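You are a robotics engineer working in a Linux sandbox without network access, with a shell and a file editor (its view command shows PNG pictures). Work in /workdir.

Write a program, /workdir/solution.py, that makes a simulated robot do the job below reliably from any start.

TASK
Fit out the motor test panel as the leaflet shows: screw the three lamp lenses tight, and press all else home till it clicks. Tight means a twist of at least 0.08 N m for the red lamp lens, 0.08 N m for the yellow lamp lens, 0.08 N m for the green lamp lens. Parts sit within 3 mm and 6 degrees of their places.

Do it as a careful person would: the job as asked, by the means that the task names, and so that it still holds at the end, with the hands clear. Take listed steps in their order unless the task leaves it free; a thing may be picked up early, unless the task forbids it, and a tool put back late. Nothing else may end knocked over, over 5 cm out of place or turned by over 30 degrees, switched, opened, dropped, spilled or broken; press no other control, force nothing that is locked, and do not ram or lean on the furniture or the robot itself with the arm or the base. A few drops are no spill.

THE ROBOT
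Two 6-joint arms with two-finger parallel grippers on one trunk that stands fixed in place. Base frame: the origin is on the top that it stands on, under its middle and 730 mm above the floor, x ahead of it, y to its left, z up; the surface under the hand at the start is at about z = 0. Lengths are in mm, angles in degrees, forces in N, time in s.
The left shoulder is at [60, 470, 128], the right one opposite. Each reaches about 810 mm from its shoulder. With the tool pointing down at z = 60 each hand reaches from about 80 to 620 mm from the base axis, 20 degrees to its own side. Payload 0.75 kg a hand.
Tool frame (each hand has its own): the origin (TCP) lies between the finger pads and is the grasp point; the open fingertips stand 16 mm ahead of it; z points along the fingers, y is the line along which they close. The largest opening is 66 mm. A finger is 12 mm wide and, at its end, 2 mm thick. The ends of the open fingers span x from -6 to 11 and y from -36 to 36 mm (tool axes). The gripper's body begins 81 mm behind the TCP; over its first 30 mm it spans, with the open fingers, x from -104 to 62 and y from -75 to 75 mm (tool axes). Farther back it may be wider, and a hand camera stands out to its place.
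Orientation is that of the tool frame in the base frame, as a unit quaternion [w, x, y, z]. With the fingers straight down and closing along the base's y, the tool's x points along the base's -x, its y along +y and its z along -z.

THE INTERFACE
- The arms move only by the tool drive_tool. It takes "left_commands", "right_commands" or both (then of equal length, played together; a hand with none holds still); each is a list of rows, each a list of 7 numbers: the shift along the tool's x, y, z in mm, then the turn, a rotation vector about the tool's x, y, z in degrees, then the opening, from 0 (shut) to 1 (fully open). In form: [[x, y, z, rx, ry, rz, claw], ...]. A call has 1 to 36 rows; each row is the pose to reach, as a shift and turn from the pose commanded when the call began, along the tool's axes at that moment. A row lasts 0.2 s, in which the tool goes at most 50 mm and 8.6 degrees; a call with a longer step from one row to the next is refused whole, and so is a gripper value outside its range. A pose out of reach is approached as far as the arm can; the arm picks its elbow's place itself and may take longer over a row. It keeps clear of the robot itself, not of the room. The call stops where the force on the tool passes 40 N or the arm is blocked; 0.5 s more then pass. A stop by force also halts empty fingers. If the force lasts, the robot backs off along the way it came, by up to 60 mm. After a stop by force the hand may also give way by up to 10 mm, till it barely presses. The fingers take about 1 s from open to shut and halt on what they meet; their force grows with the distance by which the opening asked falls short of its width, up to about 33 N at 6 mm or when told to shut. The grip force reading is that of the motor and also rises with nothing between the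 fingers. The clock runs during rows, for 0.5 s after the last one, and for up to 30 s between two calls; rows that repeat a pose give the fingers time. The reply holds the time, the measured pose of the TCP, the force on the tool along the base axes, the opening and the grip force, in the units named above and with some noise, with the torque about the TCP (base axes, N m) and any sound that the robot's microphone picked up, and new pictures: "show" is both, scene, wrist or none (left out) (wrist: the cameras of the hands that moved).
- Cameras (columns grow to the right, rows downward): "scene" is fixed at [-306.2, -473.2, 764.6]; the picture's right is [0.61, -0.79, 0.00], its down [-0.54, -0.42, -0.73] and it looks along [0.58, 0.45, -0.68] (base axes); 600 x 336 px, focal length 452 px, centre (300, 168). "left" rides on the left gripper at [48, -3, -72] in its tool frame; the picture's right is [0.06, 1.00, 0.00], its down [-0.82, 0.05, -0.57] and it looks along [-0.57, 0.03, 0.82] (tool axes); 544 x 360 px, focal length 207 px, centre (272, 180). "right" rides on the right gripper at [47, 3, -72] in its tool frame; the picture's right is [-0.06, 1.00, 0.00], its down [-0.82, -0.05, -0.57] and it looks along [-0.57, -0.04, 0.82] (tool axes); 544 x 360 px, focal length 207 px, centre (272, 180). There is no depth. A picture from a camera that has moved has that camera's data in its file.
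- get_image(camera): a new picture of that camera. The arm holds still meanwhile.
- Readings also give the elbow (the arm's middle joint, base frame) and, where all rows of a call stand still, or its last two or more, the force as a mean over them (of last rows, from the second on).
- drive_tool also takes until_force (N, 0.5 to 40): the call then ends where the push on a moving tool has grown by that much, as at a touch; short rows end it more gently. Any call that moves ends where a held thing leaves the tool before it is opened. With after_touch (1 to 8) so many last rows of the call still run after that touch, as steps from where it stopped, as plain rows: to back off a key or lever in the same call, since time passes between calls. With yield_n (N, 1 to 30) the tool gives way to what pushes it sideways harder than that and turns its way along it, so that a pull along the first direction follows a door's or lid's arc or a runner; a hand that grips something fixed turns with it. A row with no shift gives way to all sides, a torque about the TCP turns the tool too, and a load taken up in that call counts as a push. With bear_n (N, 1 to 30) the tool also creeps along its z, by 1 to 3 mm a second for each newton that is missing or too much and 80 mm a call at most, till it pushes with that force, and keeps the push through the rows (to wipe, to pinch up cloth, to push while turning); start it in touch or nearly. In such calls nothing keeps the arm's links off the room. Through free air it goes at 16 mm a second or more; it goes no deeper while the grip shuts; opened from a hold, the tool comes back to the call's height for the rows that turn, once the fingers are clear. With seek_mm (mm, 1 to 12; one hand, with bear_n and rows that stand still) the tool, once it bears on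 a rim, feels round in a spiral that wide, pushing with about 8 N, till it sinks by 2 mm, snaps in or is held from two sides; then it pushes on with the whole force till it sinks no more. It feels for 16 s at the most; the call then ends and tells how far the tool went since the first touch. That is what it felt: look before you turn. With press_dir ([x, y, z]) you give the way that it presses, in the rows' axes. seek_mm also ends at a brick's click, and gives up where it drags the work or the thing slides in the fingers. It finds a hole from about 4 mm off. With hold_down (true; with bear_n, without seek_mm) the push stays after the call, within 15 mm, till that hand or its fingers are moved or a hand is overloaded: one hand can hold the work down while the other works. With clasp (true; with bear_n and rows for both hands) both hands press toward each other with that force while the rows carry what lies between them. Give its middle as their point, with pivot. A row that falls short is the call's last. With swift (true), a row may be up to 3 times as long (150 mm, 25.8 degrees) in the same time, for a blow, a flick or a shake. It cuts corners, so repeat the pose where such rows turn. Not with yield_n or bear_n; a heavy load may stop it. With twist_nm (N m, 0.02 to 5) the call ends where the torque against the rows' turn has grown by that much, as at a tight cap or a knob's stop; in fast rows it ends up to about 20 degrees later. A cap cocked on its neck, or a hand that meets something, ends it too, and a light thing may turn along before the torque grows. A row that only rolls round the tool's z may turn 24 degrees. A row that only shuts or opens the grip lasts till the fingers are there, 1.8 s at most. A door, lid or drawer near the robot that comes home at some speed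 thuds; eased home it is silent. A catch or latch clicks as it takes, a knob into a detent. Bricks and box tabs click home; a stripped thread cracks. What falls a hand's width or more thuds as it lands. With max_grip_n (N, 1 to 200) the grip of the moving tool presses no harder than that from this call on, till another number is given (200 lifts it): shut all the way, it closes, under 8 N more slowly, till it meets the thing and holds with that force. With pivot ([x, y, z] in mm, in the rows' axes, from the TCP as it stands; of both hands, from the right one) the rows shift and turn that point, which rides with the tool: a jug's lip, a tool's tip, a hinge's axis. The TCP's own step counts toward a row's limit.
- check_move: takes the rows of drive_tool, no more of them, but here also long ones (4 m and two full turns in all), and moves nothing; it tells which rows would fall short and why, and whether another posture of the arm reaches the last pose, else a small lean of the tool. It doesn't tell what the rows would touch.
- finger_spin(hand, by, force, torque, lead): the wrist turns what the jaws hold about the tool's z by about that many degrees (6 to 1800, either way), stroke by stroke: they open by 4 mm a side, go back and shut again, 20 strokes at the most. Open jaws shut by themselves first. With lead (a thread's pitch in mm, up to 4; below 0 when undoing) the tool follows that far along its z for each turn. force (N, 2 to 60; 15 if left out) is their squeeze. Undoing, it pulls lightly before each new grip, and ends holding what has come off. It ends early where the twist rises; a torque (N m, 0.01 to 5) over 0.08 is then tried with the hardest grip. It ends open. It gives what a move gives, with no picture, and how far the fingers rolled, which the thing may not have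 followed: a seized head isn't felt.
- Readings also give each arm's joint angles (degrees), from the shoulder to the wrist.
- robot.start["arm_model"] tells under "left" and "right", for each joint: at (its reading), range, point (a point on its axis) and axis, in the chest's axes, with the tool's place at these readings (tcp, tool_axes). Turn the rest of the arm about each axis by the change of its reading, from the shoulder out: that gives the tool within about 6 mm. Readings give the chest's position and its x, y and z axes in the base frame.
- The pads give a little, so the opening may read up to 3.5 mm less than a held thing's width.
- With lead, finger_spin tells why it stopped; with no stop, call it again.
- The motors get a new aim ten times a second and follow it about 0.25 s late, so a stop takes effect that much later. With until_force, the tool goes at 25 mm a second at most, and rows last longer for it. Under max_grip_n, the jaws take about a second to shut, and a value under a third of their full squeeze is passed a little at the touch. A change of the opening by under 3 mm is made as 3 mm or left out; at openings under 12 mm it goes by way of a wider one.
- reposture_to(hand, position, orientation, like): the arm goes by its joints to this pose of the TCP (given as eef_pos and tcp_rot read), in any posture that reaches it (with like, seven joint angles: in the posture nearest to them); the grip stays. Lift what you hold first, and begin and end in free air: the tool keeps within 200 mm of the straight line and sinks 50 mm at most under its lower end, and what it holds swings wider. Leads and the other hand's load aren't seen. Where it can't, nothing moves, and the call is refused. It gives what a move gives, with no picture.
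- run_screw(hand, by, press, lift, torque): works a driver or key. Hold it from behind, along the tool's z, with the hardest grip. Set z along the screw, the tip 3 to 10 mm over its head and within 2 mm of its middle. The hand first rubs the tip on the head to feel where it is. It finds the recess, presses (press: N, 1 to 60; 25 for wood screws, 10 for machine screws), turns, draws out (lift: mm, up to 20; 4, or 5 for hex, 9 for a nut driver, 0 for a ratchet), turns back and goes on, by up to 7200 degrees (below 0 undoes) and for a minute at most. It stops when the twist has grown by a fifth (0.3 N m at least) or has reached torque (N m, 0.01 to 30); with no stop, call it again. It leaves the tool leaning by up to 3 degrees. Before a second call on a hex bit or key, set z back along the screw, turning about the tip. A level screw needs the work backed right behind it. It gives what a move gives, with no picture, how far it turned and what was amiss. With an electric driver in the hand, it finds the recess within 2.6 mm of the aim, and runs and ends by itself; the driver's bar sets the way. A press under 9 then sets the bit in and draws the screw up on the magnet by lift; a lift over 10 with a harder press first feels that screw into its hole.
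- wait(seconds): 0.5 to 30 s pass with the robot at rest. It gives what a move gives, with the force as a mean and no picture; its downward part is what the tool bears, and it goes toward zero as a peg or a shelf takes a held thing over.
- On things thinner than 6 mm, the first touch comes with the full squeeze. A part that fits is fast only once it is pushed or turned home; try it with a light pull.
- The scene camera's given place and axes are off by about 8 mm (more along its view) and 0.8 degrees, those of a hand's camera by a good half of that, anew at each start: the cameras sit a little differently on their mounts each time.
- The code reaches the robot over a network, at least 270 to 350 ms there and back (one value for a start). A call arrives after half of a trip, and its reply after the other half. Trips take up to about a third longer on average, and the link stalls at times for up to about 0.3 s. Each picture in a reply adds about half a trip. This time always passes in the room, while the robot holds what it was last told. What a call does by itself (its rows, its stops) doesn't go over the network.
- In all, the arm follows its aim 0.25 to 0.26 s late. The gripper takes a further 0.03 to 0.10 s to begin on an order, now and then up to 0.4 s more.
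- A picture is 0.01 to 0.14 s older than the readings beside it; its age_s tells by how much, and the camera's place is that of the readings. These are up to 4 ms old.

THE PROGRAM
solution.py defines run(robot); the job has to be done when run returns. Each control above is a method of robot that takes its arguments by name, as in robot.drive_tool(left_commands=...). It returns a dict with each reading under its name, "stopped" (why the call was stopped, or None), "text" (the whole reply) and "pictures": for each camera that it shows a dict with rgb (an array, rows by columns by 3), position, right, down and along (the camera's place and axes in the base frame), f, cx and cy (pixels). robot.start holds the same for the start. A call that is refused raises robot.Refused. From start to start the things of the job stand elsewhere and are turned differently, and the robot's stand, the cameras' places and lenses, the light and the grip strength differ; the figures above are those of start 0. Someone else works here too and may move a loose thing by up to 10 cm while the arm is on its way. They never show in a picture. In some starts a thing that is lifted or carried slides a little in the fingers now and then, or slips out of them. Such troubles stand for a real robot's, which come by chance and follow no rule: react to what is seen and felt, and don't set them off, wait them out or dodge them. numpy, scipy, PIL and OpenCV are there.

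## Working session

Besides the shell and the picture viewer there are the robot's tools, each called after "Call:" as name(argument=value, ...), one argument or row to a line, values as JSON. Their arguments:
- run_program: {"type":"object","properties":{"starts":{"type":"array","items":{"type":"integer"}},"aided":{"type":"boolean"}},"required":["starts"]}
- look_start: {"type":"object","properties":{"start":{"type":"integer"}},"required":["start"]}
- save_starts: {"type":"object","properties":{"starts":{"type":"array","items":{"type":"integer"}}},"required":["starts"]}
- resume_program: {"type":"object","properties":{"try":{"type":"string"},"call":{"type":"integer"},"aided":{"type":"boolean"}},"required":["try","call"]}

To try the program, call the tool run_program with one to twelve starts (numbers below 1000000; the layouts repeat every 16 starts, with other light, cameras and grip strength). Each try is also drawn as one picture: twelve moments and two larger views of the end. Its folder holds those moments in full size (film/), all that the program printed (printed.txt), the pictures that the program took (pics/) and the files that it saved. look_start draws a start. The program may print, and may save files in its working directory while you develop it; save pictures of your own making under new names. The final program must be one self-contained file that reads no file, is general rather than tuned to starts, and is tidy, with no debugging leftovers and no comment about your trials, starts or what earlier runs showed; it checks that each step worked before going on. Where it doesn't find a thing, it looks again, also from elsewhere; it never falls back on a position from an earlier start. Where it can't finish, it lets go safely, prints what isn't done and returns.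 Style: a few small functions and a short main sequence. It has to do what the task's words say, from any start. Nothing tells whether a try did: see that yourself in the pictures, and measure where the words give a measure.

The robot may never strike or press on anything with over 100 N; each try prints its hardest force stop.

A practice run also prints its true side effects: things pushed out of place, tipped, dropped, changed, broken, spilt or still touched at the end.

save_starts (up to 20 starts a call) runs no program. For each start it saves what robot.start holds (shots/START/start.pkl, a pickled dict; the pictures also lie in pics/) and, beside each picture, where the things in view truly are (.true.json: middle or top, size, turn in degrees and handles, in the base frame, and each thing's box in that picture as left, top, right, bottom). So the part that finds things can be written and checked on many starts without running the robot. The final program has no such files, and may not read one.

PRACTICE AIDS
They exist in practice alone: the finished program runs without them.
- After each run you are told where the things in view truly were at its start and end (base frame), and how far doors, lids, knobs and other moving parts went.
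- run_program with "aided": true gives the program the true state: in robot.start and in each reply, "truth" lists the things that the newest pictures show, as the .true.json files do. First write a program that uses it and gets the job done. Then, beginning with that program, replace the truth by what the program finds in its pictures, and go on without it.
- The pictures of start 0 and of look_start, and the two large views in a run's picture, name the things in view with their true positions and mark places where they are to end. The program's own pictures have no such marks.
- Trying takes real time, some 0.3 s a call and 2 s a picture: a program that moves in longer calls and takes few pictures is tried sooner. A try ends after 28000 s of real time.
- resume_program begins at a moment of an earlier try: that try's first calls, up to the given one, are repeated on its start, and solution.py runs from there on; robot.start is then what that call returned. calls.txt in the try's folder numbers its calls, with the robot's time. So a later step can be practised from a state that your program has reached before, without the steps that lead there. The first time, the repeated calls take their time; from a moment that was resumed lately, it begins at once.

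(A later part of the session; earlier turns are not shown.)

```bash
cd /workdir; cat src/h_world.py src/i_space.py src/j_plan.py
```

```text
# ---------------------------------------------------------------- what is known about the bench
URGENCY = ['held', 'placed', 'lost', 'loose']  # the states of a part that is not home yet


class Part(Thing):
    def __init__(self, kind):
        super().__init__(kind.shape, None)
        self.kind, self.state, self.setbacks, self.turned = kind, 'lost', 0, 0


class Bench:
    def __init__(self, robot):
        self.robot, self.hands = robot, [Hand(robot, name) for name in SIDE]
        self.hands[0].other, self.hands[1].other = reversed(self.hands)
        self.parts = [Part(kind) for kind in LEAFLET_ORDER for _ in kind.seats]
        self.trunk, self.panel, self.leaflet, self.boards = Thing(TRUNK, np.eye(4)), None, None, {}
        self.sightings, self.false_finds, self.chance = [], [], np.random.default_rng(0)

    def fixtures(self):
        return [thing for thing in (self.trunk, self.panel, self.leaflet, *self.boards.values()) if thing]

    def standing(self, *apart):
        return [part for part in self.parts if part.state not in ('lost', 'held') and part not in apart]

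    def things(self, *apart):
        return self.fixtures() + self.standing(*apart)

    def on_panel(self, place):
        return (abs(apply(inv(self.panel.T), place)[:2]) < PANEL[0].points.max(0)[:2]).all()

    def floor(self, place):
        """Roughly how high the surface under a place is."""
        return PANEL_TOP + 4 if self.on_panel(place) else 6

    def sight(self, view, found):
        """Note how the panel looked from a camera, and so learn how far the arms' readings are off."""
        if found.match < 0.6 or found.count < 120:
            return False
        self.panel = self.panel or Thing(PANEL, levelled(found.T))
        doubt = 2 * np.linalg.inv(found.known + np.eye(6) * 1e-3) + np.diag([0.2] * 3 + [0.06] * 3) ** 2
        self.sightings.append((view.hand, view.q, self.panel, inv(found.T) @ view.T, np.linalg.cholesky(np.linalg.inv(doubt)).T))
        self.calibrate()
        return True

    def move_panel(self, T):
        """The panel has been shifted, and with it all that is on it."""
        for part in self.parts:
            if part.state in ('placed', 'home'):
                part.T = T @ inv(self.panel.T) @ part.T
        self.panel = Thing(PANEL, T)

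    def calibrate(self):
        """Find the arms' errors and the panel's place that together explain the sightings best."""
        start = self.panel.T

        def misses(x):
            self.panel.T = start @ step((x[24], x[25], 0, 0, 0, x[26]))
            found = [(x[:24].reshape(2, 12) - USUAL_ERRORS) / ERROR_SPREAD, x[24:] / 100]
            for hand, errors in zip(self.hands, x[:24].reshape(2, 12)):
                hand.errors, own = errors, [sighting for sighting in self.sightings[-60:] + self.sightings[:-60][:24] if sighting[0] is hand]
                if own:
                    _, qs, panels, cameras, weights = zip(*own)
                    off = np.linalg.inv(hand.tool(np.array(qs)) @ hand.mount) @ [panel.T for panel in panels] @ cameras
                    turn = np.degrees(off[:, [2, 0, 1], [1, 2, 0]] - off[:, [1, 2, 0], [2, 0, 1]]) / 2
                    found.append(np.einsum('nij,nj->ni', weights, np.c_[off[:, :3, 3], turn]))
            return np.concatenate([part.ravel() for part in found])

        first = np.r_[self.hands[0].errors, self.hands[1].errors, 0, 0, 0]
        misses(least_squares(misses, first, loss='soft_l1', f_scale=2, xtol=1e-4, ftol=1e-4, max_nfev=15).x)

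    def balance(self, hand, views):
        """Take the colour cast out of a camera's pictures: the bare sheet of the panel is grey."""
        bare = apply(self.panel.T, [(x, y, PANEL_TOP + 3) for x, y in ((-40, -30), (35, -15), (-72, 37), (-72, -37), (40, 5))])
        seen = [view.colours(view.pixels(bare)[0][None])[0][view.shows(bare)] / view.balance for view in views]
        hand.balance = 170 / np.median(np.vstack(seen), 0)

    def find_furniture(self, views):
        """Find the two boards and the leaflet."""
        x, y = self.panel.T[:2, 3]
        for shape, side in ((FUSE_BOARD, 1), (RELAY_BOARD, -1)):
            near = best_views(views, np.array([x, y + side * 300, 10]), [self.trunk, self.panel], 4)
            guesses = hunt(shape, (x - 120, x + 120), sorted((y + side * 220, y + side * 400)), range(-24, 25, 8), near[:2], [self.panel])
            self.boards[side] = Thing(shape, fit_level(shape, guesses, near, self.things()).T)
        near = sorted(views, key=lambda view: -view.shows(np.array([(500, y + k, 30) for k in range(-300, 301, 20)])).sum())[:5]
        guesses = hunt(LEAFLET, (520, 700), (y - 180, y + 180), (-8, -4, 0, 4, 8), near[:3])
        self.leaflet = Thing(LEAFLET, fit_level(LEAFLET, guesses, near).T)

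    def patches(self, views, tint, floors):
        """Patches of a tint that nothing known accounts for, the nearest seen first: place, area and floor under it."""
        found = []
        for view, floor in itertools.product(views, floors):
            places, areas = spots(view, tint, floor + 14)
            free = ~view.hidden(places + 6 * Z, self.fixtures()) & ~view.hidden(places - 8 * Z, self.standing(), 3)
            free &= (abs(places[:, 0] - 300) < 400) & (abs(places[:, 1]) < 730) & (abs(places[:, 1] - self.panel.T[1, 3]) < 730)
            found += [(np.linalg.norm(view.T[:3, 3] - place), place, area, floor)
                      for place, area in zip(places[free], areas[free]) if self.floor(place) == floor]
        return [patch[1:] for patch in sorted(found, key=lambda patch: patch[0])]

    def believes(self, kind, found, views):
        """Whether a fit is good enough, and has the right colour, to be the part itself. The cover has no colour."""
        note('   tinted', kind.name, found.match, tinted_share(kind.shape, found.T, views, self.fixtures()))
        return found.match > 0.42 and (kind is COVER or tinted_share(kind.shape, found.T, views, self.fixtures()) > 0.06)

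    def find_lost(self, views, floors=(6,)):
        """Look in these views for the parts whose places aren't known, and believe the clearest finds first."""
        lost = [part for part in self.parts if part.state == 'lost']
        for tint in [*TINTS, 'dark']:
            kinds, finds = {part.kind for part in lost if part.shape[0].tint == tint}, []
            for place, area, floor in self.patches(views, tint, floors) if kinds else []:
                near = best_views(views, place, self.fixtures(), 4)
                if near and all(np.linalg.norm(place - tried) > 12 + 12 * (found.match > 0.6) for found, _, tried, _ in finds):
                    tries = [(search(kind, place, floor, near, self.things()), kind, place, near) for kind in kinds if 0.15 < area / kind.patch < 2.5]
                    finds += sorted(tries, key=lambda find: -find[0].score)[:1]
            for found, kind, _, near in sorted(finds, key=lambda find: -find[0].match):
                part = next((part for part in lost if part.kind is kind and part.state == 'lost'), None)
                middle = apply(found.T, kind.shape.middle)
                taken = any(np.linalg.norm(middle - other.middle) < 12 for other in self.standing())
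                let_down = sum(sort is kind and np.linalg.norm(middle - place) < 15 for sort, place in self.false_finds)
                note('   find', kind.name, found.match, found.count, middle, angle(found.T[:3, 2], Z))
                if part and not taken and let_down < 1 + (found.match > 0.5) and self.believes(kind, found, near):
                    part.T, part.state = rested(kind.shape, found.T), 'loose'


# ---------------------------------------------------------------- free space
MAP_CORNER, MAP_SIZE, CELL = np.array([-150, -840]), np.array([660, 1120]), 1.5
MARGINS = (2.5, 6, 13)


def skin(points, spacing):
    """Points all over the surface of a convex body."""
    hull = ConvexHull(points)
    found = [hull.points[hull.vertices]]
    for corners in hull.points[hull.simplices]:
        count = int(2 * np.linalg.norm(np.ptp(corners, axis=0)) / spacing) + 1
        i, j = np.triu_indices(count + 1)
        found.append(np.c_[i, j - i, count - j] @ corners / count)
    found = np.vstack(found)
    return found[np.unique(np.round(found / spacing), axis=0, return_index=True)[1]]


BLADE = skin(finger_shape(0)[0].points, 6)
FINGERTIP = BLADE[BLADE[:, 2] > -22]
FINGER = skin(finger_shape(0)[1].points, 16)
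PALM = np.vstack([skin(points, 24) for points in (
    box((-24, -77, -108), (24, 77, -77)), box((22, -18, -105), (63, 18, -62)), box((-40, -45, -240), (40, 45, -105)),
    [(x, y, z) for x, z in ((-22, -85), (-104, -100), (-122, -130), (-100, -160), (-22, -160)) for y in (-25, 25)])])


def both_fingers(points, gap):
    return np.vstack([(points + gap / 2 * Y) * (1, side, 1) for side in (1, -1)])


@functools.lru_cache(40)
def height_patches(shape, T_bytes):
    """For each solid piece of a placed shape: its cells in the map, and its height there when grown by each margin."""
    T, patches = np.frombuffer(T_bytes).reshape(4, 4), []
    for piece in (shape[k] for k in shape.solids):
        cells = (apply(T, piece.points)[:, :2] - MAP_CORNER) / CELL
        low, high = (np.clip(ends, 0, MAP_SIZE).astype(int) for ends in (cells.min(0) - 13, cells.max(0) + 14))
        x, y = (MAP_CORNER[k] + CELL * (np.arange(low[k], high[k]) + 0.5) for k in (0, 1))
        margins = np.array(MARGINS)[:, None, None]
        top = np.full((3, len(x), len(y)), 999.0)
        bottom = -top
        for a, b, c, d in piece.planes @ inv(T):
            z = (margins - d - a * x[:, None] - b * y) / (c if abs(c) > 1e-4 else 1e-4)
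            top, bottom = (top, np.maximum(bottom, z)) if c <= -1e-4 else (np.minimum(top, z), bottom)
        patches.append((np.s_[:, low[0]:high[0], low[1]:high[1]], np.where(top > bottom, top - margins, 0).astype(np.float32)))
    return patches


class Space:
    """A map of heights. What is free at one height is free straight above it too."""

    def __init__(self, things):
        self.heights = np.zeros((3, *MAP_SIZE), np.float32)
        self.heights[:, int((700 - MAP_CORNER[0]) / CELL):] = 999
        for thing in things:
            for cells, heights in height_patches(thing.shape, thing.T.tobytes()):
                self.heights[cells] = np.maximum(self.heights[cells], heights)

    def above(self, points, margin):
        """How high points are above the map, with everything in it grown sideways by one of the margins."""
        i, j = (np.clip((points[..., k] - MAP_CORNER[k]) / CELL, 0, MAP_SIZE[k] - 1).astype(int) for k in (0, 1))
        return points[..., 2] - self.heights[margin, i, j]

    def room(self, tools, points, margin):
        """For each tool pose, the least height of these points of the hand above the map."""
        points = np.c_[points, np.ones(len(points))].astype(np.float32)
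        return self.above((tools[:, :3].astype(np.float32) @ points.T).transpose(0, 2, 1), margin).min(1, initial=999)

    def arm_room(self, hand, qs, margin=2):
        elbow, wrist, _ = links(hand.side, qs)
        forearm = wrist[:, None] + np.linspace(0, 1, 7)[:, None] * (elbow - wrist)[:, None]
        return self.above(forearm[:, :, None] + 40 * np.array([X, -X, Y, -Y, -Z]), margin).min((1, 2), initial=999)

    def free_room(self, hand, qs, gap, margin=2):
        """How much room the arm, and what it holds, has to spare at each of these joint positions on its way."""
        points = np.vstack([both_fingers(FINGERTIP[::3], gap), both_fingers(FINGER, gap), PALM])
        if hand.load:
            points = np.vstack([points, apply(hand.load.T, skin(hand.load.shape.corners, 14))])
        return np.minimum(self.room(hand.tool(qs), points, margin), self.arm_room(hand, qs, margin) + 2) + 1 - MARGINS[margin]

    def room_along(self, hand, route, gap):
        """The least room on a way. It may be as tight as its ends are, but only straight above them."""
        qs = np.vstack([np.linspace(a, b, int(np.abs(b - a).max() / 1.5) + 2) for a, b in itertools.pairwise([hand.q, *route])])
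        room, tools = self.free_room(hand, qs, gap), hand.tool(qs)
        for end in (k for k in (0, -1) if room[k] < 0):
            close = self.free_room(hand, qs, gap, 0)
            aside = np.linalg.norm((tools - tools[end])[:, :2] * (60, 60, 60, 1), axis=(1, 2))
            room = np.maximum(room, np.minimum(close - min(0, close[end]), -aside / 12))
        return room.min()

    def route(self, hand, goal, gap):
        """Joint positions that lead freely to a goal: straight, or by way of higher ones."""
        ends = hand.T, hand.tool(goal)
        lifts = [[hand.joints(shifted(T, max(0, z - T[2, 3]) * Z)) for T in ends] for z in (130, 160, 190, 260)]
        hubs = [hand.joints(pointing_down((x, hand.side * y, 230))) for x, y in ((290, 150), (290, 330), (220, 230))]
        hubs = [np.r_[hub[:5], spin] for hub in hubs for spin in (hand.q[5], (hand.q[5] + goal[5]) / 2, goal[5])]
        best = -np.inf, None
        for via in [[], *lifts, *[[up, hub, over] for up, over in lifts[:3:2] for hub in hubs]]:
            route = [q for q in via if joint_room(q) > -3] + [goal]
            room = self.room_along(hand, route, gap)
            if room >= -1:
                return route
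            best = max(best, (room, route), key=lambda tried: tried[0])
        if best[0] < -8:
            raise Trouble(f'the {hand.name} hand finds no free way')
        return best[1]

    def flat_spots(self, radius, near, count):
        """Roomy level places on the table or on a board, some way apart, on which to put a part down."""
        heights = self.heights[0, ::4, ::4]
        x, y = np.meshgrid(*(MAP_CORNER[k] + 4 * CELL * np.arange(heights.shape[k]) for k in (0, 1)), indexing='ij')
        free = 4 * CELL * sum(cv2.distanceTransform((abs(heights - z) < 0.6).astype(np.uint8), cv2.DIST_L2, 5) for z in (0, BOARD_TOP))
        worth = np.minimum(free, radius + 40) - 0.07 * np.hypot(x - near[0], y - near[1])
        worth[(free < radius + 8) | (x < 120) | (x > 500) | (abs(y) > 560)] = -np.inf
        found = []
        while len(found) < count and worth.max() > -np.inf:
            at = np.unravel_index(worth.argmax(), worth.shape)
            found.append(np.array([x[at], y[at], heights[at]]))
            worth[np.hypot(x - x[at], y - y[at]) < 110] = -np.inf
        return found


# ---------------------------------------------------------------- planning grips, and changes of grip
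HOVER, STEEPEST, PUT_DOWN_COST, PUT_BACK_COST = 55, 57, 3.0, 100


def squarely(kind, T):
    """A round part's pose, turned about its own axis so that its y axis is level."""
    if not kind.round or abs(T[2, 2]) > 0.995:
        return T
    y = unit(np.cross(Z, T[:3, 2]))
    return pose(np.c_[np.cross(y, T[:3, 2]), y, T[:3, 2]], T[:3, 3])


def reach_and_room(hand, tools, width, space):
    """The cost of coming down from above to each tool pose round a thing of this width, and how far to open for it."""
    qs = hand.joints(tools)
    room = np.minimum(joint_room(qs), joint_room(hand.joints(tools + pose(0 * UPRIGHT, HOVER * Z) - pose(0 * UPRIGHT))) + 2)
    cost = np.where(room > 0, np.maximum(1 - room / 12, 0) ** 2 + (qs[:, 5] / 300) ** 2 + 1.2 * hand.setbacks_near(qs), np.inf)
    cost += np.clip((160 - np.linalg.norm((tools[:, :3, 3] - shoulder(hand.side))[:, :2], axis=1)) / 8, 0, 2)
    gaps = np.full(len(tools), width + 16.0)
    for points, margin, least in ((both_fingers(FINGERTIP, width + 6), 0, 0.8), (np.vstack([both_fingers(FINGER, width + 6), PALM]), 1, 4)):
        left = np.isfinite(cost)
        room = space.room(tools[left], points, margin) - least
        cost[left] += np.where(room > 0, 0.6 * np.maximum(1 - room / (2.5 + 4 * margin), 0), np.inf)
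    left = np.flatnonzero(np.isfinite(cost))
    wide = space.room(tools[left], both_fingers(np.vstack([FINGERTIP, FINGER]), width + 16), 0) > 0.8
    roomy = np.minimum(space.room(tools[left], both_fingers(FINGERTIP, width + 12), 1), space.room(tools[left], PALM, 2) - 4) > 0.8
    cost[left] += 0.5 * ~wide + 0.4 * ~roomy + np.where(space.arm_room(hand, qs[left]) > 0, 0, np.inf)
    gaps[left[~wide]] = width + 7
    return cost, gaps


class Holds:
    """For each of some grips, the best way for one hand to hold a part at a pose: cost, turn of the part and opening."""

    def __init__(self, hand, kind, T, space, grips, widths, steepest=STEEPEST):
        tools = squarely(kind, T) @ kind.spins[:, None] @ grips
        lean, slant = np.degrees([np.arccos(np.clip(-tools[..., 2, 2], -1, 1)), np.arcsin(np.minimum(abs(tools[..., 2, 1]), 1))])
        cost = np.where((lean < steepest) & (slant < 32), 0.5 * (lean / 45) ** 2 + 0.5 * (slant / 15) ** 2, np.inf)
        gaps = np.zeros(cost.shape) + widths
        for width in set(widths):
            chosen = np.isfinite(cost) & (widths == width)
            extra, gaps[chosen] = reach_and_room(hand, tools[chosen], width, space)
            cost[chosen] += extra
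        best = cost.argmin(0), np.arange(len(grips))
        self.hand, self.cost, self.tools, self.gaps = hand, cost[best], tools[best], gaps[best]


class Plan:
    """How to get a part to its seat: in one grip, or by putting it down on the way and taking it anew.
    With no seat, the part is only to be put down elsewhere."""

    def __init__(self, bench, part, seat, *apart):
        self.bench, self.part, self.kind, self.seat = bench, part, part.kind, seat
        self.space = Space(bench.things(part, *apart))
        self.stops, self.to_go = None, None

    def holds(self, hand, T):
        return Holds(hand, self.kind, T, self.space, self.kind.grips, self.kind.widths)

    def onward(self, hand):
        """For each grip, the cost of the rest of the way."""
        cost = np.full(len(self.kind.grips), np.inf) if self.seat is None else self.holds(hand, self.bench.panel.T @ self.seat).cost
        return cost if self.stops is None else np.minimum(cost, (self.tables[hand] + self.to_go[:, None]).min(0, initial=np.inf))

    def rests(self):
        """The attitudes in which to put the part down. Unless it needs a stand for that, the one it was found in will do too."""
        kind, ups = self.kind, (self.part.T @ self.kind.spins)[:, 2, :3]
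        found_in = max(kind.attitudes, key=lambda R: (ups @ R[2]).max())
        return kind.rests if kind.stands or any(R is found_in for R in kind.rests) else kind.rests + [found_in]

    def weigh_stops(self):
        """List the places to put the part down, and find the cost of going on from each."""
        kind, self.stops = self.kind, []
        space = Space(self.bench.things() + [self.part]) if self.seat is None else self.space
        for spot in space.flat_spots(np.linalg.norm(np.ptp(kind.shape.corners, axis=0)) / 2, (self.part.middle + self.bench.panel.middle) / 2, 5):
            for R in self.rests():
                for yaw in [0] if kind.round and abs(R[2, 2]) > 0.9 else range(0, 360, 30):
                    points = kind.shape.corners @ (rot(yaw * Z) @ R).T
                    self.stops.append(pose(rot(yaw * Z) @ R, spot - [*(points.min(0) + points.max(0))[:2] / 2, points[:, 2].min()]))
        for stand in (self.bench.boards[-1].T @ stand for stand in kind.stands):
            if space.room(stand[None], skin(kind.shape.corners, 6) * (1, 1, 0), 0)[0] > -1:
                self.stops += [stand @ pose(rot(yaw * Z)) for yaw in range(0, 360, 90)]
        self.tables = {hand: np.array([self.holds(hand, T).cost for T in self.stops]).reshape(-1, len(kind.grips)) for hand in self.bench.hands}
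        self.to_go = np.full(len(self.stops), PUT_DOWN_COST if self.seat is None else np.inf)
        for _ in range(0 if self.seat is None else 3):
            ways = [self.tables[hand] + kind.grip_costs + self.onward(hand) for hand in self.bench.hands]
            self.to_go = PUT_DOWN_COST + np.hstack(ways).min(1)

    def take(self):
        """The best way to take the part up: cost, hand, tool pose, width and opening."""
        ways = []
        for hand in self.bench.hands:
            holds = self.holds(hand, self.part.T)
            cost = holds.cost + self.kind.grip_costs + self.onward(hand)
            k = cost.argmin()
            ways.append((cost[k], hand, holds.tools[k], self.kind.widths[k], holds.gaps[k]))
        best = min(ways, key=lambda way: way[0])
        if best[0] > PUT_DOWN_COST + 1 and self.stops is None:
            self.weigh_stops()
            return self.take()
        return best

    def put(self, hand):
        """The best place for the part as it truly lies in the hand: cost, whether it is the seat, tool pose and opening."""
        def way(T, to_go):
            holds = Holds(hand, self.kind, T, self.space, inv(hand.load.T)[None], np.array([hand.load.width]), STEEPEST + 6)
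            return holds.cost[0] + to_go, to_go == 0, holds.tools[0], holds.gaps[0]
        ways = [] if self.seat is None else [way(self.bench.panel.T @ self.seat, 0)]
        if not ways or np.isinf(ways[0][0]):
            if self.stops is None:
                self.weigh_stops()
            ways += [way(T, min(to_go, 50)) for T, to_go in zip(self.stops, self.to_go)]
            ways.append((PUT_BACK_COST, False, self.part.T @ inv(hand.load.T), hand.load.width + 8))
        return min(ways, key=lambda way: way[0])
```

```bash
cd /workdir; cat src/k_look.py src/l_handle.py
```

```text
# ---------------------------------------------------------------- going about and looking
def park(bench, hand):
    """Take a hand out of the other one's way."""
    home = hand.joints(pointing_down((270, hand.side * 440, 260)))
    if np.abs(hand.q - home)[:3].max() > 8:
        hand.fly(Space(bench.things()).route(hand, home, hand.gap))


def travel(bench, hand, T, gap=None, show='none'):
    if hand.other.side * hand.other.T[1, 3] < 330 - min(hand.side * T[1, 3], 0) and hand.side * T[1, 3] < 330:
        park(bench, hand.other)
    hand.fly(Space(bench.things()).route(hand, hand.joints(T), max(hand.gap, gap or 0)), gap, show)


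def look_from(bench, hand, T, gap=FULL_GAP):
    travel(bench, hand, T, gap, 'wrist')
    return hand.look()


def viewpoints(bench, hand, place, distance):
    """Tool poses from which the hand's camera has a clear view of a place, with their joint positions."""
    turns = [pointing_down((0, 0, 0), yaw, lean) for yaw in range(0, 360, 30) for lean in (0, 18, -18, 35, -35)]
    tools = np.array([shifted(T, place - apply(T, (12, aside, distance))) for T in turns for aside in (-55, 0, 55)])
    qs = hand.joints(tools)
    good = np.flatnonzero((joint_room(qs) > 3) & (Space(bench.things()).free_room(hand, qs, FULL_GAP) > 5))
    fixtures = [thing for thing in bench.fixtures() if thing not in bench.boards.values()]
    good = [k for k in good if not any(thing.shape.blocks(apply(inv(thing.T), (tools[k] @ hand.mount)[:3, 3]), apply(inv(thing.T), [place + 12 * Z]), 0)
                                       for thing in fixtures)]
    return tools[good], qs[good]


def look_at(bench, place, distance=85, count=2):
    """Views of a place from different sides, by the hand that is nearer to it if that can."""
    hands = sorted(bench.hands, key=lambda hand: hand.side * (40 - place[1]))
    for hand, farther in itertools.product(hands, (0, 45)):
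        tools, qs = viewpoints(bench, hand, place, distance + farther)
        if len(tools) >= 2 * count:
            break
    else:
        return []
    sights, views = unit((tools @ hand.mount)[:, :3, 3] - place), []
    cost = 150 * (1 + tools[:, 2, 2]) + 150 * np.maximum(0.85 - sights[:, 2], 0) + 40 * hand.setbacks_near(qs)
    cost += bench.chance.uniform(0, 12, len(tools))
    for _ in range(count):
        k = np.argmin(cost + np.abs(qs - hand.q).max(1) / 3)
        views.append(look_from(bench, hand, tools[k]))
        cost = cost + 4 * np.maximum(34 - angle(sights, sights[k]), 0)
    return views


def sight_panel(bench, view, reach=0):
    """Use a view of the panel to refine what is known about the arms."""
    guess = slide(PANEL, bench.panel.T, [view], reach, spacing=6)[1] if reach else bench.panel.T
    return bench.sight(view, fit_panel(view, [guess], bench.standing()))


def panel_shift(bench, found, places):
    """How far a fit has the panel from where it was taken to be, at these places on it."""
    return np.linalg.norm((apply(found.T, places) - apply(bench.panel.T, places))[..., :2], axis=-1).max()


def follow_panel(bench, hand):
    """Look for the panel from above, round the place where it was. Returns how far it has been moved."""
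    (x, y), yaw = bench.panel.T[:2, 3], rotvec(bench.panel.T)[2]
    tools, qs = viewpoints(bench, hand, bench.panel.middle, 175)
    aside = np.abs(apply(inv(bench.panel.T), (tools @ hand.mount)[:, :3, 3])[:, :2] / (70, 100)).max(1)
    cost = 100 * np.maximum(aside, 1) + np.abs(qs - hand.q).max(1) / 3 + 40 * hand.setbacks_near(qs)
    for k in np.argsort(cost)[:12:3]:
        view = look_from(bench, hand, tools[k], None)
        found = fit_panel(view, [bench.panel.T], bench.standing())
        if found.match < 0.75:
            guesses = hunt(PANEL, (x - 120, x + 120), (y - 120, y + 120), yaw + np.arange(-24, 25, 4), [view])
            found = fit_panel(view, [bench.panel.T, *guesses], bench.standing())
        moved = panel_shift(bench, found, [(*at, SOCKET_TOP) for at in LAMP_PLACES + RELAY_PLACES + RING_PLACES])
        note('from above', found.match, found.count, moved, unstep(found.T), unstep(bench.panel.T))
        if found.match > 0.6 and found.count > 120:
            if moved > 2.3:
                note('PANEL MOVED')
                bench.move_panel(levelled(found.T))
            bench.sight(view, found)
            return moved
    raise Trouble('the panel is not to be seen')


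def check_panel(bench, view):
    """Make sure that the panel is where it was. Its sides mirror the table, so only a look from above can tell that it is not."""
    hand, here = view.hand, view.hand.T
    place, allowed = apply(inv(bench.panel.T), here[:3, 3] * (1, 1, 0) + SOCKET_TOP * Z), 3.9 - 2.5 * here[2, 2] ** 2
    found = fit_panel(view, [bench.panel.T], bench.standing())
    note('panel', found.match, found.count, apply(found.T, place) - apply(bench.panel.T, place))
    if found.count > 120 and (found.match < 0.5 or panel_shift(bench, found, place) > allowed):
        if follow_panel(bench, hand) > 8:
            raise Trouble('the panel was not where it had been')
        travel(bench, hand, here)
    if found.match > 0.78 or panel_shift(bench, found, place) < allowed:
        bench.sight(view, found)


def sweep(hand, places):
    """Views from high over the bench."""
    views = []
    for x, y in places:
        hand.fly([hand.joints(pointing_down((x, hand.side * y, 270)))], FULL_GAP, 'wrist')
        views.append(hand.look())
    return views


def meet_panel(bench, hand):
    """Find the panel from above, then look at it from enough sides to know the arm."""
    for place in ((300, 90), (260, 30), (340, 150), (290, 0), (240, 170), (350, 70)):
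        view = sweep(hand, [place])[0]
        xs, ys = [bench.panel.T[k, 3] + np.array([-60, 60]) for k in (0, 1)] if bench.panel else [(200, 420), (-180, 240)]
        if bench.sight(view, fit_panel(view, hunt(PANEL, xs, ys, (-10, -6, -2, 2, 6, 10), [view]))):
            break
    else:
        raise Trouble(f'the {hand.name} hand does not find the panel')
    bench.balance(hand, [hand.renewed(view)])
    bench.leaflet = bench.leaflet or Thing(LEAFLET, pose(p=bench.panel.T[:3, 3] + 245 * X))
    tools, qs = viewpoints(bench, hand, apply(bench.panel.T, (-15, hand.side * 30, 45)), 115)
    seen, views = [view.q], []
    for _ in range(8):
        novelty = np.min([np.minimum(np.linalg.norm((qs - q) * (1, 1, 1, 1.5, 1.5, 0.7), axis=1), 60) for q in seen], 0)
        k = np.argmax(novelty - np.abs(qs - hand.q).max(1) / 8)
        seen.append(qs[k])
        view = look_from(bench, hand, tools[k])
        views += [view] if sight_panel(bench, view, 15) else []
        if len(views) == 4:
            return bench.balance(hand, [hand.renewed(view) for view in views])
    raise Trouble(f'the {hand.name} camera does not show the panel clearly')


ZONE = [(430, 240), (300, 240), (170, 250), (200, 450), (320, 450), (440, 450)]


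def survey(bench):
    """Get to know the cameras, the arms and all that is on the bench."""
    views = []
    for hand in bench.hands:
        own = sweep(hand, ZONE)
        hand.find_mount(own)
        views += own
    for hand in bench.hands:
        meet_panel(bench, hand)
        views += sweep(hand, [(420, 110), (150, 110)])
        hand.fly([hand.joints(pointing_down((270, hand.side * 440, 260)))])
    for view in views:
        sight_panel(bench, view.hand.renewed(view), 8)
    views = [view.hand.renewed(view) for view in views]
    bench.find_furniture(views)
    bench.find_lost(views)
    note('survey', [part.kind.name for part in bench.parts if part.state == 'lost'], [unstep(thing.T) for thing in bench.fixtures()[1:]])


def stands_in(part, T, proud=None):
    """Whether a part stands straight in or over the seat at T, and no higher than so much. A fuse that slopes lies on an end stop."""
    off, tilt = part.T[:3, 3] - T[:3, 3], angle(part.T[:3, 2], T[:3, 2])
    straight = min(tilt, 180 - tilt) < (4 if off[2] > 2 else 12) if part.kind is FUSE else tilt < 12
    return straight and np.linalg.norm(off[:2]) < 4 and off[2] < (proud or part.kind.entry + 3)


def found_in_seat(bench, part, seat, proud=None):
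    """Whether a part that was taken to be loose stands in its seat after all."""
    if not bench.on_panel(part.middle):
        return False
    follow_panel(bench, min(bench.hands, key=lambda hand: hand.side * hand.T[1, 3]))
    return stands_in(part, bench.panel.T @ seat, proud)


def seek(bench, part, seat):
    """Look for a lost part where it was last, then farther and farther from there. It may have dropped into its seat."""
    side = 1 if part.kind in (BLACK_CAPACITOR, WHITE_CAPACITOR, FUSE, COVER) else -1
    last = (bench.boards[side] if part.T is None else part).middle * (1, 1, 0) + 20 * Z
    places = sorted(np.array(list(itertools.product((150, 310, 470), range(-640, 641, 160), [20.0]))), key=lambda place: np.linalg.norm(place - last))
    views = []
    for place in [last] + places:
        views += look_at(bench, place, 160)
        bench.find_lost(views[-4:], (6, PANEL_TOP + 4) if part.T is not None else (6,))
        note('seek', part.kind.name, place, part.state)
        if part.state != 'lost':
            part.state = 'placed' if found_in_seat(bench, part, seat) else 'loose'
            return
    bench.false_finds = []
    raise Trouble(f'the {part.kind.name} is nowhere to be seen')


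# ---------------------------------------------------------------- taking up and putting down
class Load(Thing):
    """A part in the fingers: its pose in the tool's axes, and the pictures that show it lying so."""

    def __init__(self, part, T, width):
        super().__init__(part.shape, T)
        self.part, self.width, self.views, self.tries_left = part, width, [], 3


def miss(bench, part, views):
    """A part is not where it was taken to be; it may show elsewhere in the same views."""
    part.state = 'lost'
    bench.find_lost(views)
    raise Trouble(f'the {part.kind.name} is not where it was')


def locate(bench, part):
    """Look closely at a part and at its neighbours."""
    views, others = look_at(bench, part.middle), bench.things(part)
    found = fit_part(part.kind, part.T, views, others)
    if views:
        found = max(found, search(part.kind, apply(part.T, part.shape[0].middle), bench.floor(part.middle), views, others), key=lambda found: found.score)
    note('locate', part.kind.name, found.match, found.count, apply(found.T, part.shape.middle), angle(found.T[:3, 2], Z), apply(found.T, part.shape.middle) - part.middle, views=views, things=[Thing(part.shape, found.T)])
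    if not bench.believes(part.kind, found, views):
        bench.false_finds.append((part.kind, part.middle))
        miss(bench, part, views)
    part.T = rested(part.shape, found.T)
    for other in bench.standing(part):
        if other.state == 'loose' and np.linalg.norm(other.middle - part.middle) < 110:
            found = fit_part(other.kind, other.T, views, bench.things(other), (4, 4, 1.5, 5, 5, 10))
            other.T = rested(other.shape, found.T) if found.match > 0.6 and found.count > 60 else other.T


def has_slid(stays, slid, fall):
    """Whether a part fits clearly better in a new place in the fingers. Less is asked if it went the way that things fall."""
    better = slid.score > stays.score + (0 if slid.match > stays.match + 0.15 else 25)
    return better and slid.match > (0.5 if angle(fall, -Z) < 35 else 0.66)


def look_in_hand(hand, view):
    """Fit the held part to a view from the hand's own camera. Earlier views count too, unless it has slid since."""
    load = hand.load
    if not hand.holds(load.width):
        raise Trouble(f'the {load.part.kind.name} is not held as it was')
    new = View(view.picture, hand.mount, [Thing(finger_shape(round(load.width)), np.eye(4))], hand.balance)
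    sight = unit(load.middle - hand.mount[:3, 3])
    frame = pose(rot(angle(Z, sight) * unit(np.cross(Z, sight))), 8 * Z)
    swing = 0 if load.part.kind in LENSES else 18  # a lens mirrors its surroundings, so its tilt can't be read from its outline

    def fitted(guesses, views, spread, reaches=(10, 7, 5, 3, 2, 2)):
        return max((fit(load.shape, T, views, spread, frame, reaches, spacing=4, grow=1) for T in guesses), key=lambda found: found.score)

    slides = [pose(rot(turn * Y), (x, 0, z + 10)) @ pose(p=-10 * Z) for x, z, turn in itertools.product((-5, 5), (-5, 5), {-swing, 0, swing})]
    slid = fitted([T @ load.T for T in [np.eye(4), *slides]], [new], (3, 0.7, 3, 2, 1 + swing / 4, 2))
    if load.part.kind.stands:
        slid = fitted([slid.T @ pose(rot(turn * Z)) for turn in (0, 90, -90)], [new], (3, 0.7, 3, 2, 5, 2))
    kept = fitted([load.T], load.views + [new], (2, 0.7, 0.1, 2, 1 + swing / 4, 2))
    stays = fitted([kept.T], [new], [0.01] * 6, [2])
    note('in hand', kept.match, stays.match, stays.count, slid.match, slid.count, unstep(kept.T @ inv(load.T)), unstep(slid.T @ inv(load.T)), views=[new], things=[Thing(load.shape, kept.T)])
    if has_slid(stays, slid, hand.T[:3, :3] @ (apply(slid.T, load.shape.middle) - load.middle)):
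        note('SLID', views=[new], things=[Thing(load.shape, slid.T)])
        load.T, load.views = slid.T, [new]
    elif stays.match > 0.4 or not load.views:
        load.T, load.views = kept.T, load.views[-2:] + [new]
    view.in_hand.append(Thing(load.shape, hand.T @ load.T))


def pick(bench, part, hand, tool, width, gap):
    """Take a part up, after a last look at it."""
    view = look_from(bench, hand, shifted(tool, HOVER * Z), gap)
    last = fit_part(part.kind, part.T, [view], bench.things(part), (2, 2, 1, 3, 3, 5))
    moved = apply(last.T, part.shape.middle) - part.middle
    note('last look', last.match, last.count, moved, views=[view], things=[Thing(part.shape, last.T)])
    if last.count > 20 and last.match < 0.3:
        miss(bench, part, [view])
    part.T, tool = last.T, shifted(tool, moved * (1, 1, 0.5))
    if np.linalg.norm(moved) > 4:
        raise Trouble(f'the {part.kind.name} has moved')
    hand.line(shifted(tool, 22 * Z))
    hand.line(tool, 60)
    if hand.T[2, 3] > tool[2, 3] + 6:
        raise Trouble(f'the fingers met something on their way to the {part.kind.name}')
    hand.settle(tool, 1.3)
    note('at grip', pose_gap(tool, hand.T), hand.force)
    hand.set_gap(0)
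    note('shut', hand.gap, width, pose_gap(tool, hand.T), hand.force)
    if not hand.holds(width):
        raise Trouble(f'the grip on the {part.kind.name} missed')
    centred = shifted(inv(hand.T) @ part.T, -(inv(hand.T) @ tool)[1, 3] * Y)
    hand.load, part.state, part.turned = Load(part, centred, width), 'held', 0
    try:
        hand.line(shifted(hand.T, HOVER * Z), show='wrist')
    except Trouble:
        if bench.on_panel(part.middle):  # it is fast in its socket, and must not be hauled on
            hand.load, part.state = None, 'lost'
        raise
    look_in_hand(hand, hand.look())


def let_go(hand, gap, state):
    """Open the fingers, and take them off the part."""
    part = hand.load.part
    part.T, part.state, hand.load = hand.T @ hand.load.T, state, None
    hand.set_gap(gap)
    hand.line(shifted(hand.T, HOVER * Z))


def put_down(hand, tool, gap):
    hand.line(shifted(tool, 11 * Z))
    hand.settle(shifted(tool, 11 * Z), 1.3)
    hand.line(shifted(tool, -1 * Z), 25)
    hand.push(tool, 2)
    hand.push(tool, 0)
    note('put down', pose_gap(tool, hand.T), hand.force)
    let_go(hand, gap, 'loose')


def easiest(bench, part, tools, width):
    """The hand and the one of these tool poses that is easiest to come down to, with the opening for it."""
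    ways = [(cost + 4 * (1 + tool[2, 2]), hand, tool, gap) for hand in bench.hands
            for tool, cost, gap in zip(tools, *reach_and_room(hand, np.array(tools), width, Space(bench.things(part))))]
    cost, *way = min(ways, key=lambda way: way[0])
    if np.isinf(cost):
        raise Trouble(f'no hand gets at the {part.kind.name}')
    return way


def touch_top(bench, part):
    """Set two fingertips on top of a part, in line with its length. Returns the hand, its pose and the point between them."""
    corners = apply(part.T, part.shape.corners)
    top, across = np.r_[part.middle[:2], corners[:, 2].max()], min(range(0, 180, 3), key=lambda yaw: np.ptp(corners @ rot(yaw * Z) @ X))
    turns = [pointing_down((0, 0, 0), across + yaw, lean) for yaw in (0, 180) for lean in (0, 12, -12, 25, -25, 40, -40)]
    hand, tool, _ = easiest(bench, part, [shifted(T, top - apply(T, (3.5, 0, 16))) for T in turns], 8)
    travel(bench, hand, shifted(tool, HOVER * Z), 18)
    hand.line(shifted(tool, 8 * Z))
    hand.settle(shifted(tool, 8 * Z), 1)
    hand.line(shifted(tool, -3 * Z), 20)
    return hand, tool, top


def drag_clear(bench, part):
    """Draw a hemmed-in part toward the open, with the fingertips on its top."""
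    space, points = Space(bench.things(part)), apply(part.T, skin(part.shape.corners, 4))

    def in_the_way(way):
        return sum(weight * np.maximum(-2 - space.above(points + share * way, margin), 0).sum()
                   for share, margin, weight in ((0.3, 0, 1), (0.6, 0, 1), (1, 0, 1), (1, 2, 0.1)))

    way = min((20 * rot(turn * Z) @ X for turn in bench.chance.permutation(range(0, 360, 15))), key=in_the_way)
    hand, tool, top = touch_top(bench, part)
    for share, force in ((0, 4), (1, 4), (1, 0)):
        hand.push(shifted(tool, share * way), force, top + share * way)
        note('drag', way, pose_gap(tool, hand.T), hand.force)
    part.T = shifted(part.T, (hand.T - tool)[:3, 3] * (1, 1, 0))
    hand.line(shifted(hand.T, HOVER * Z))
```

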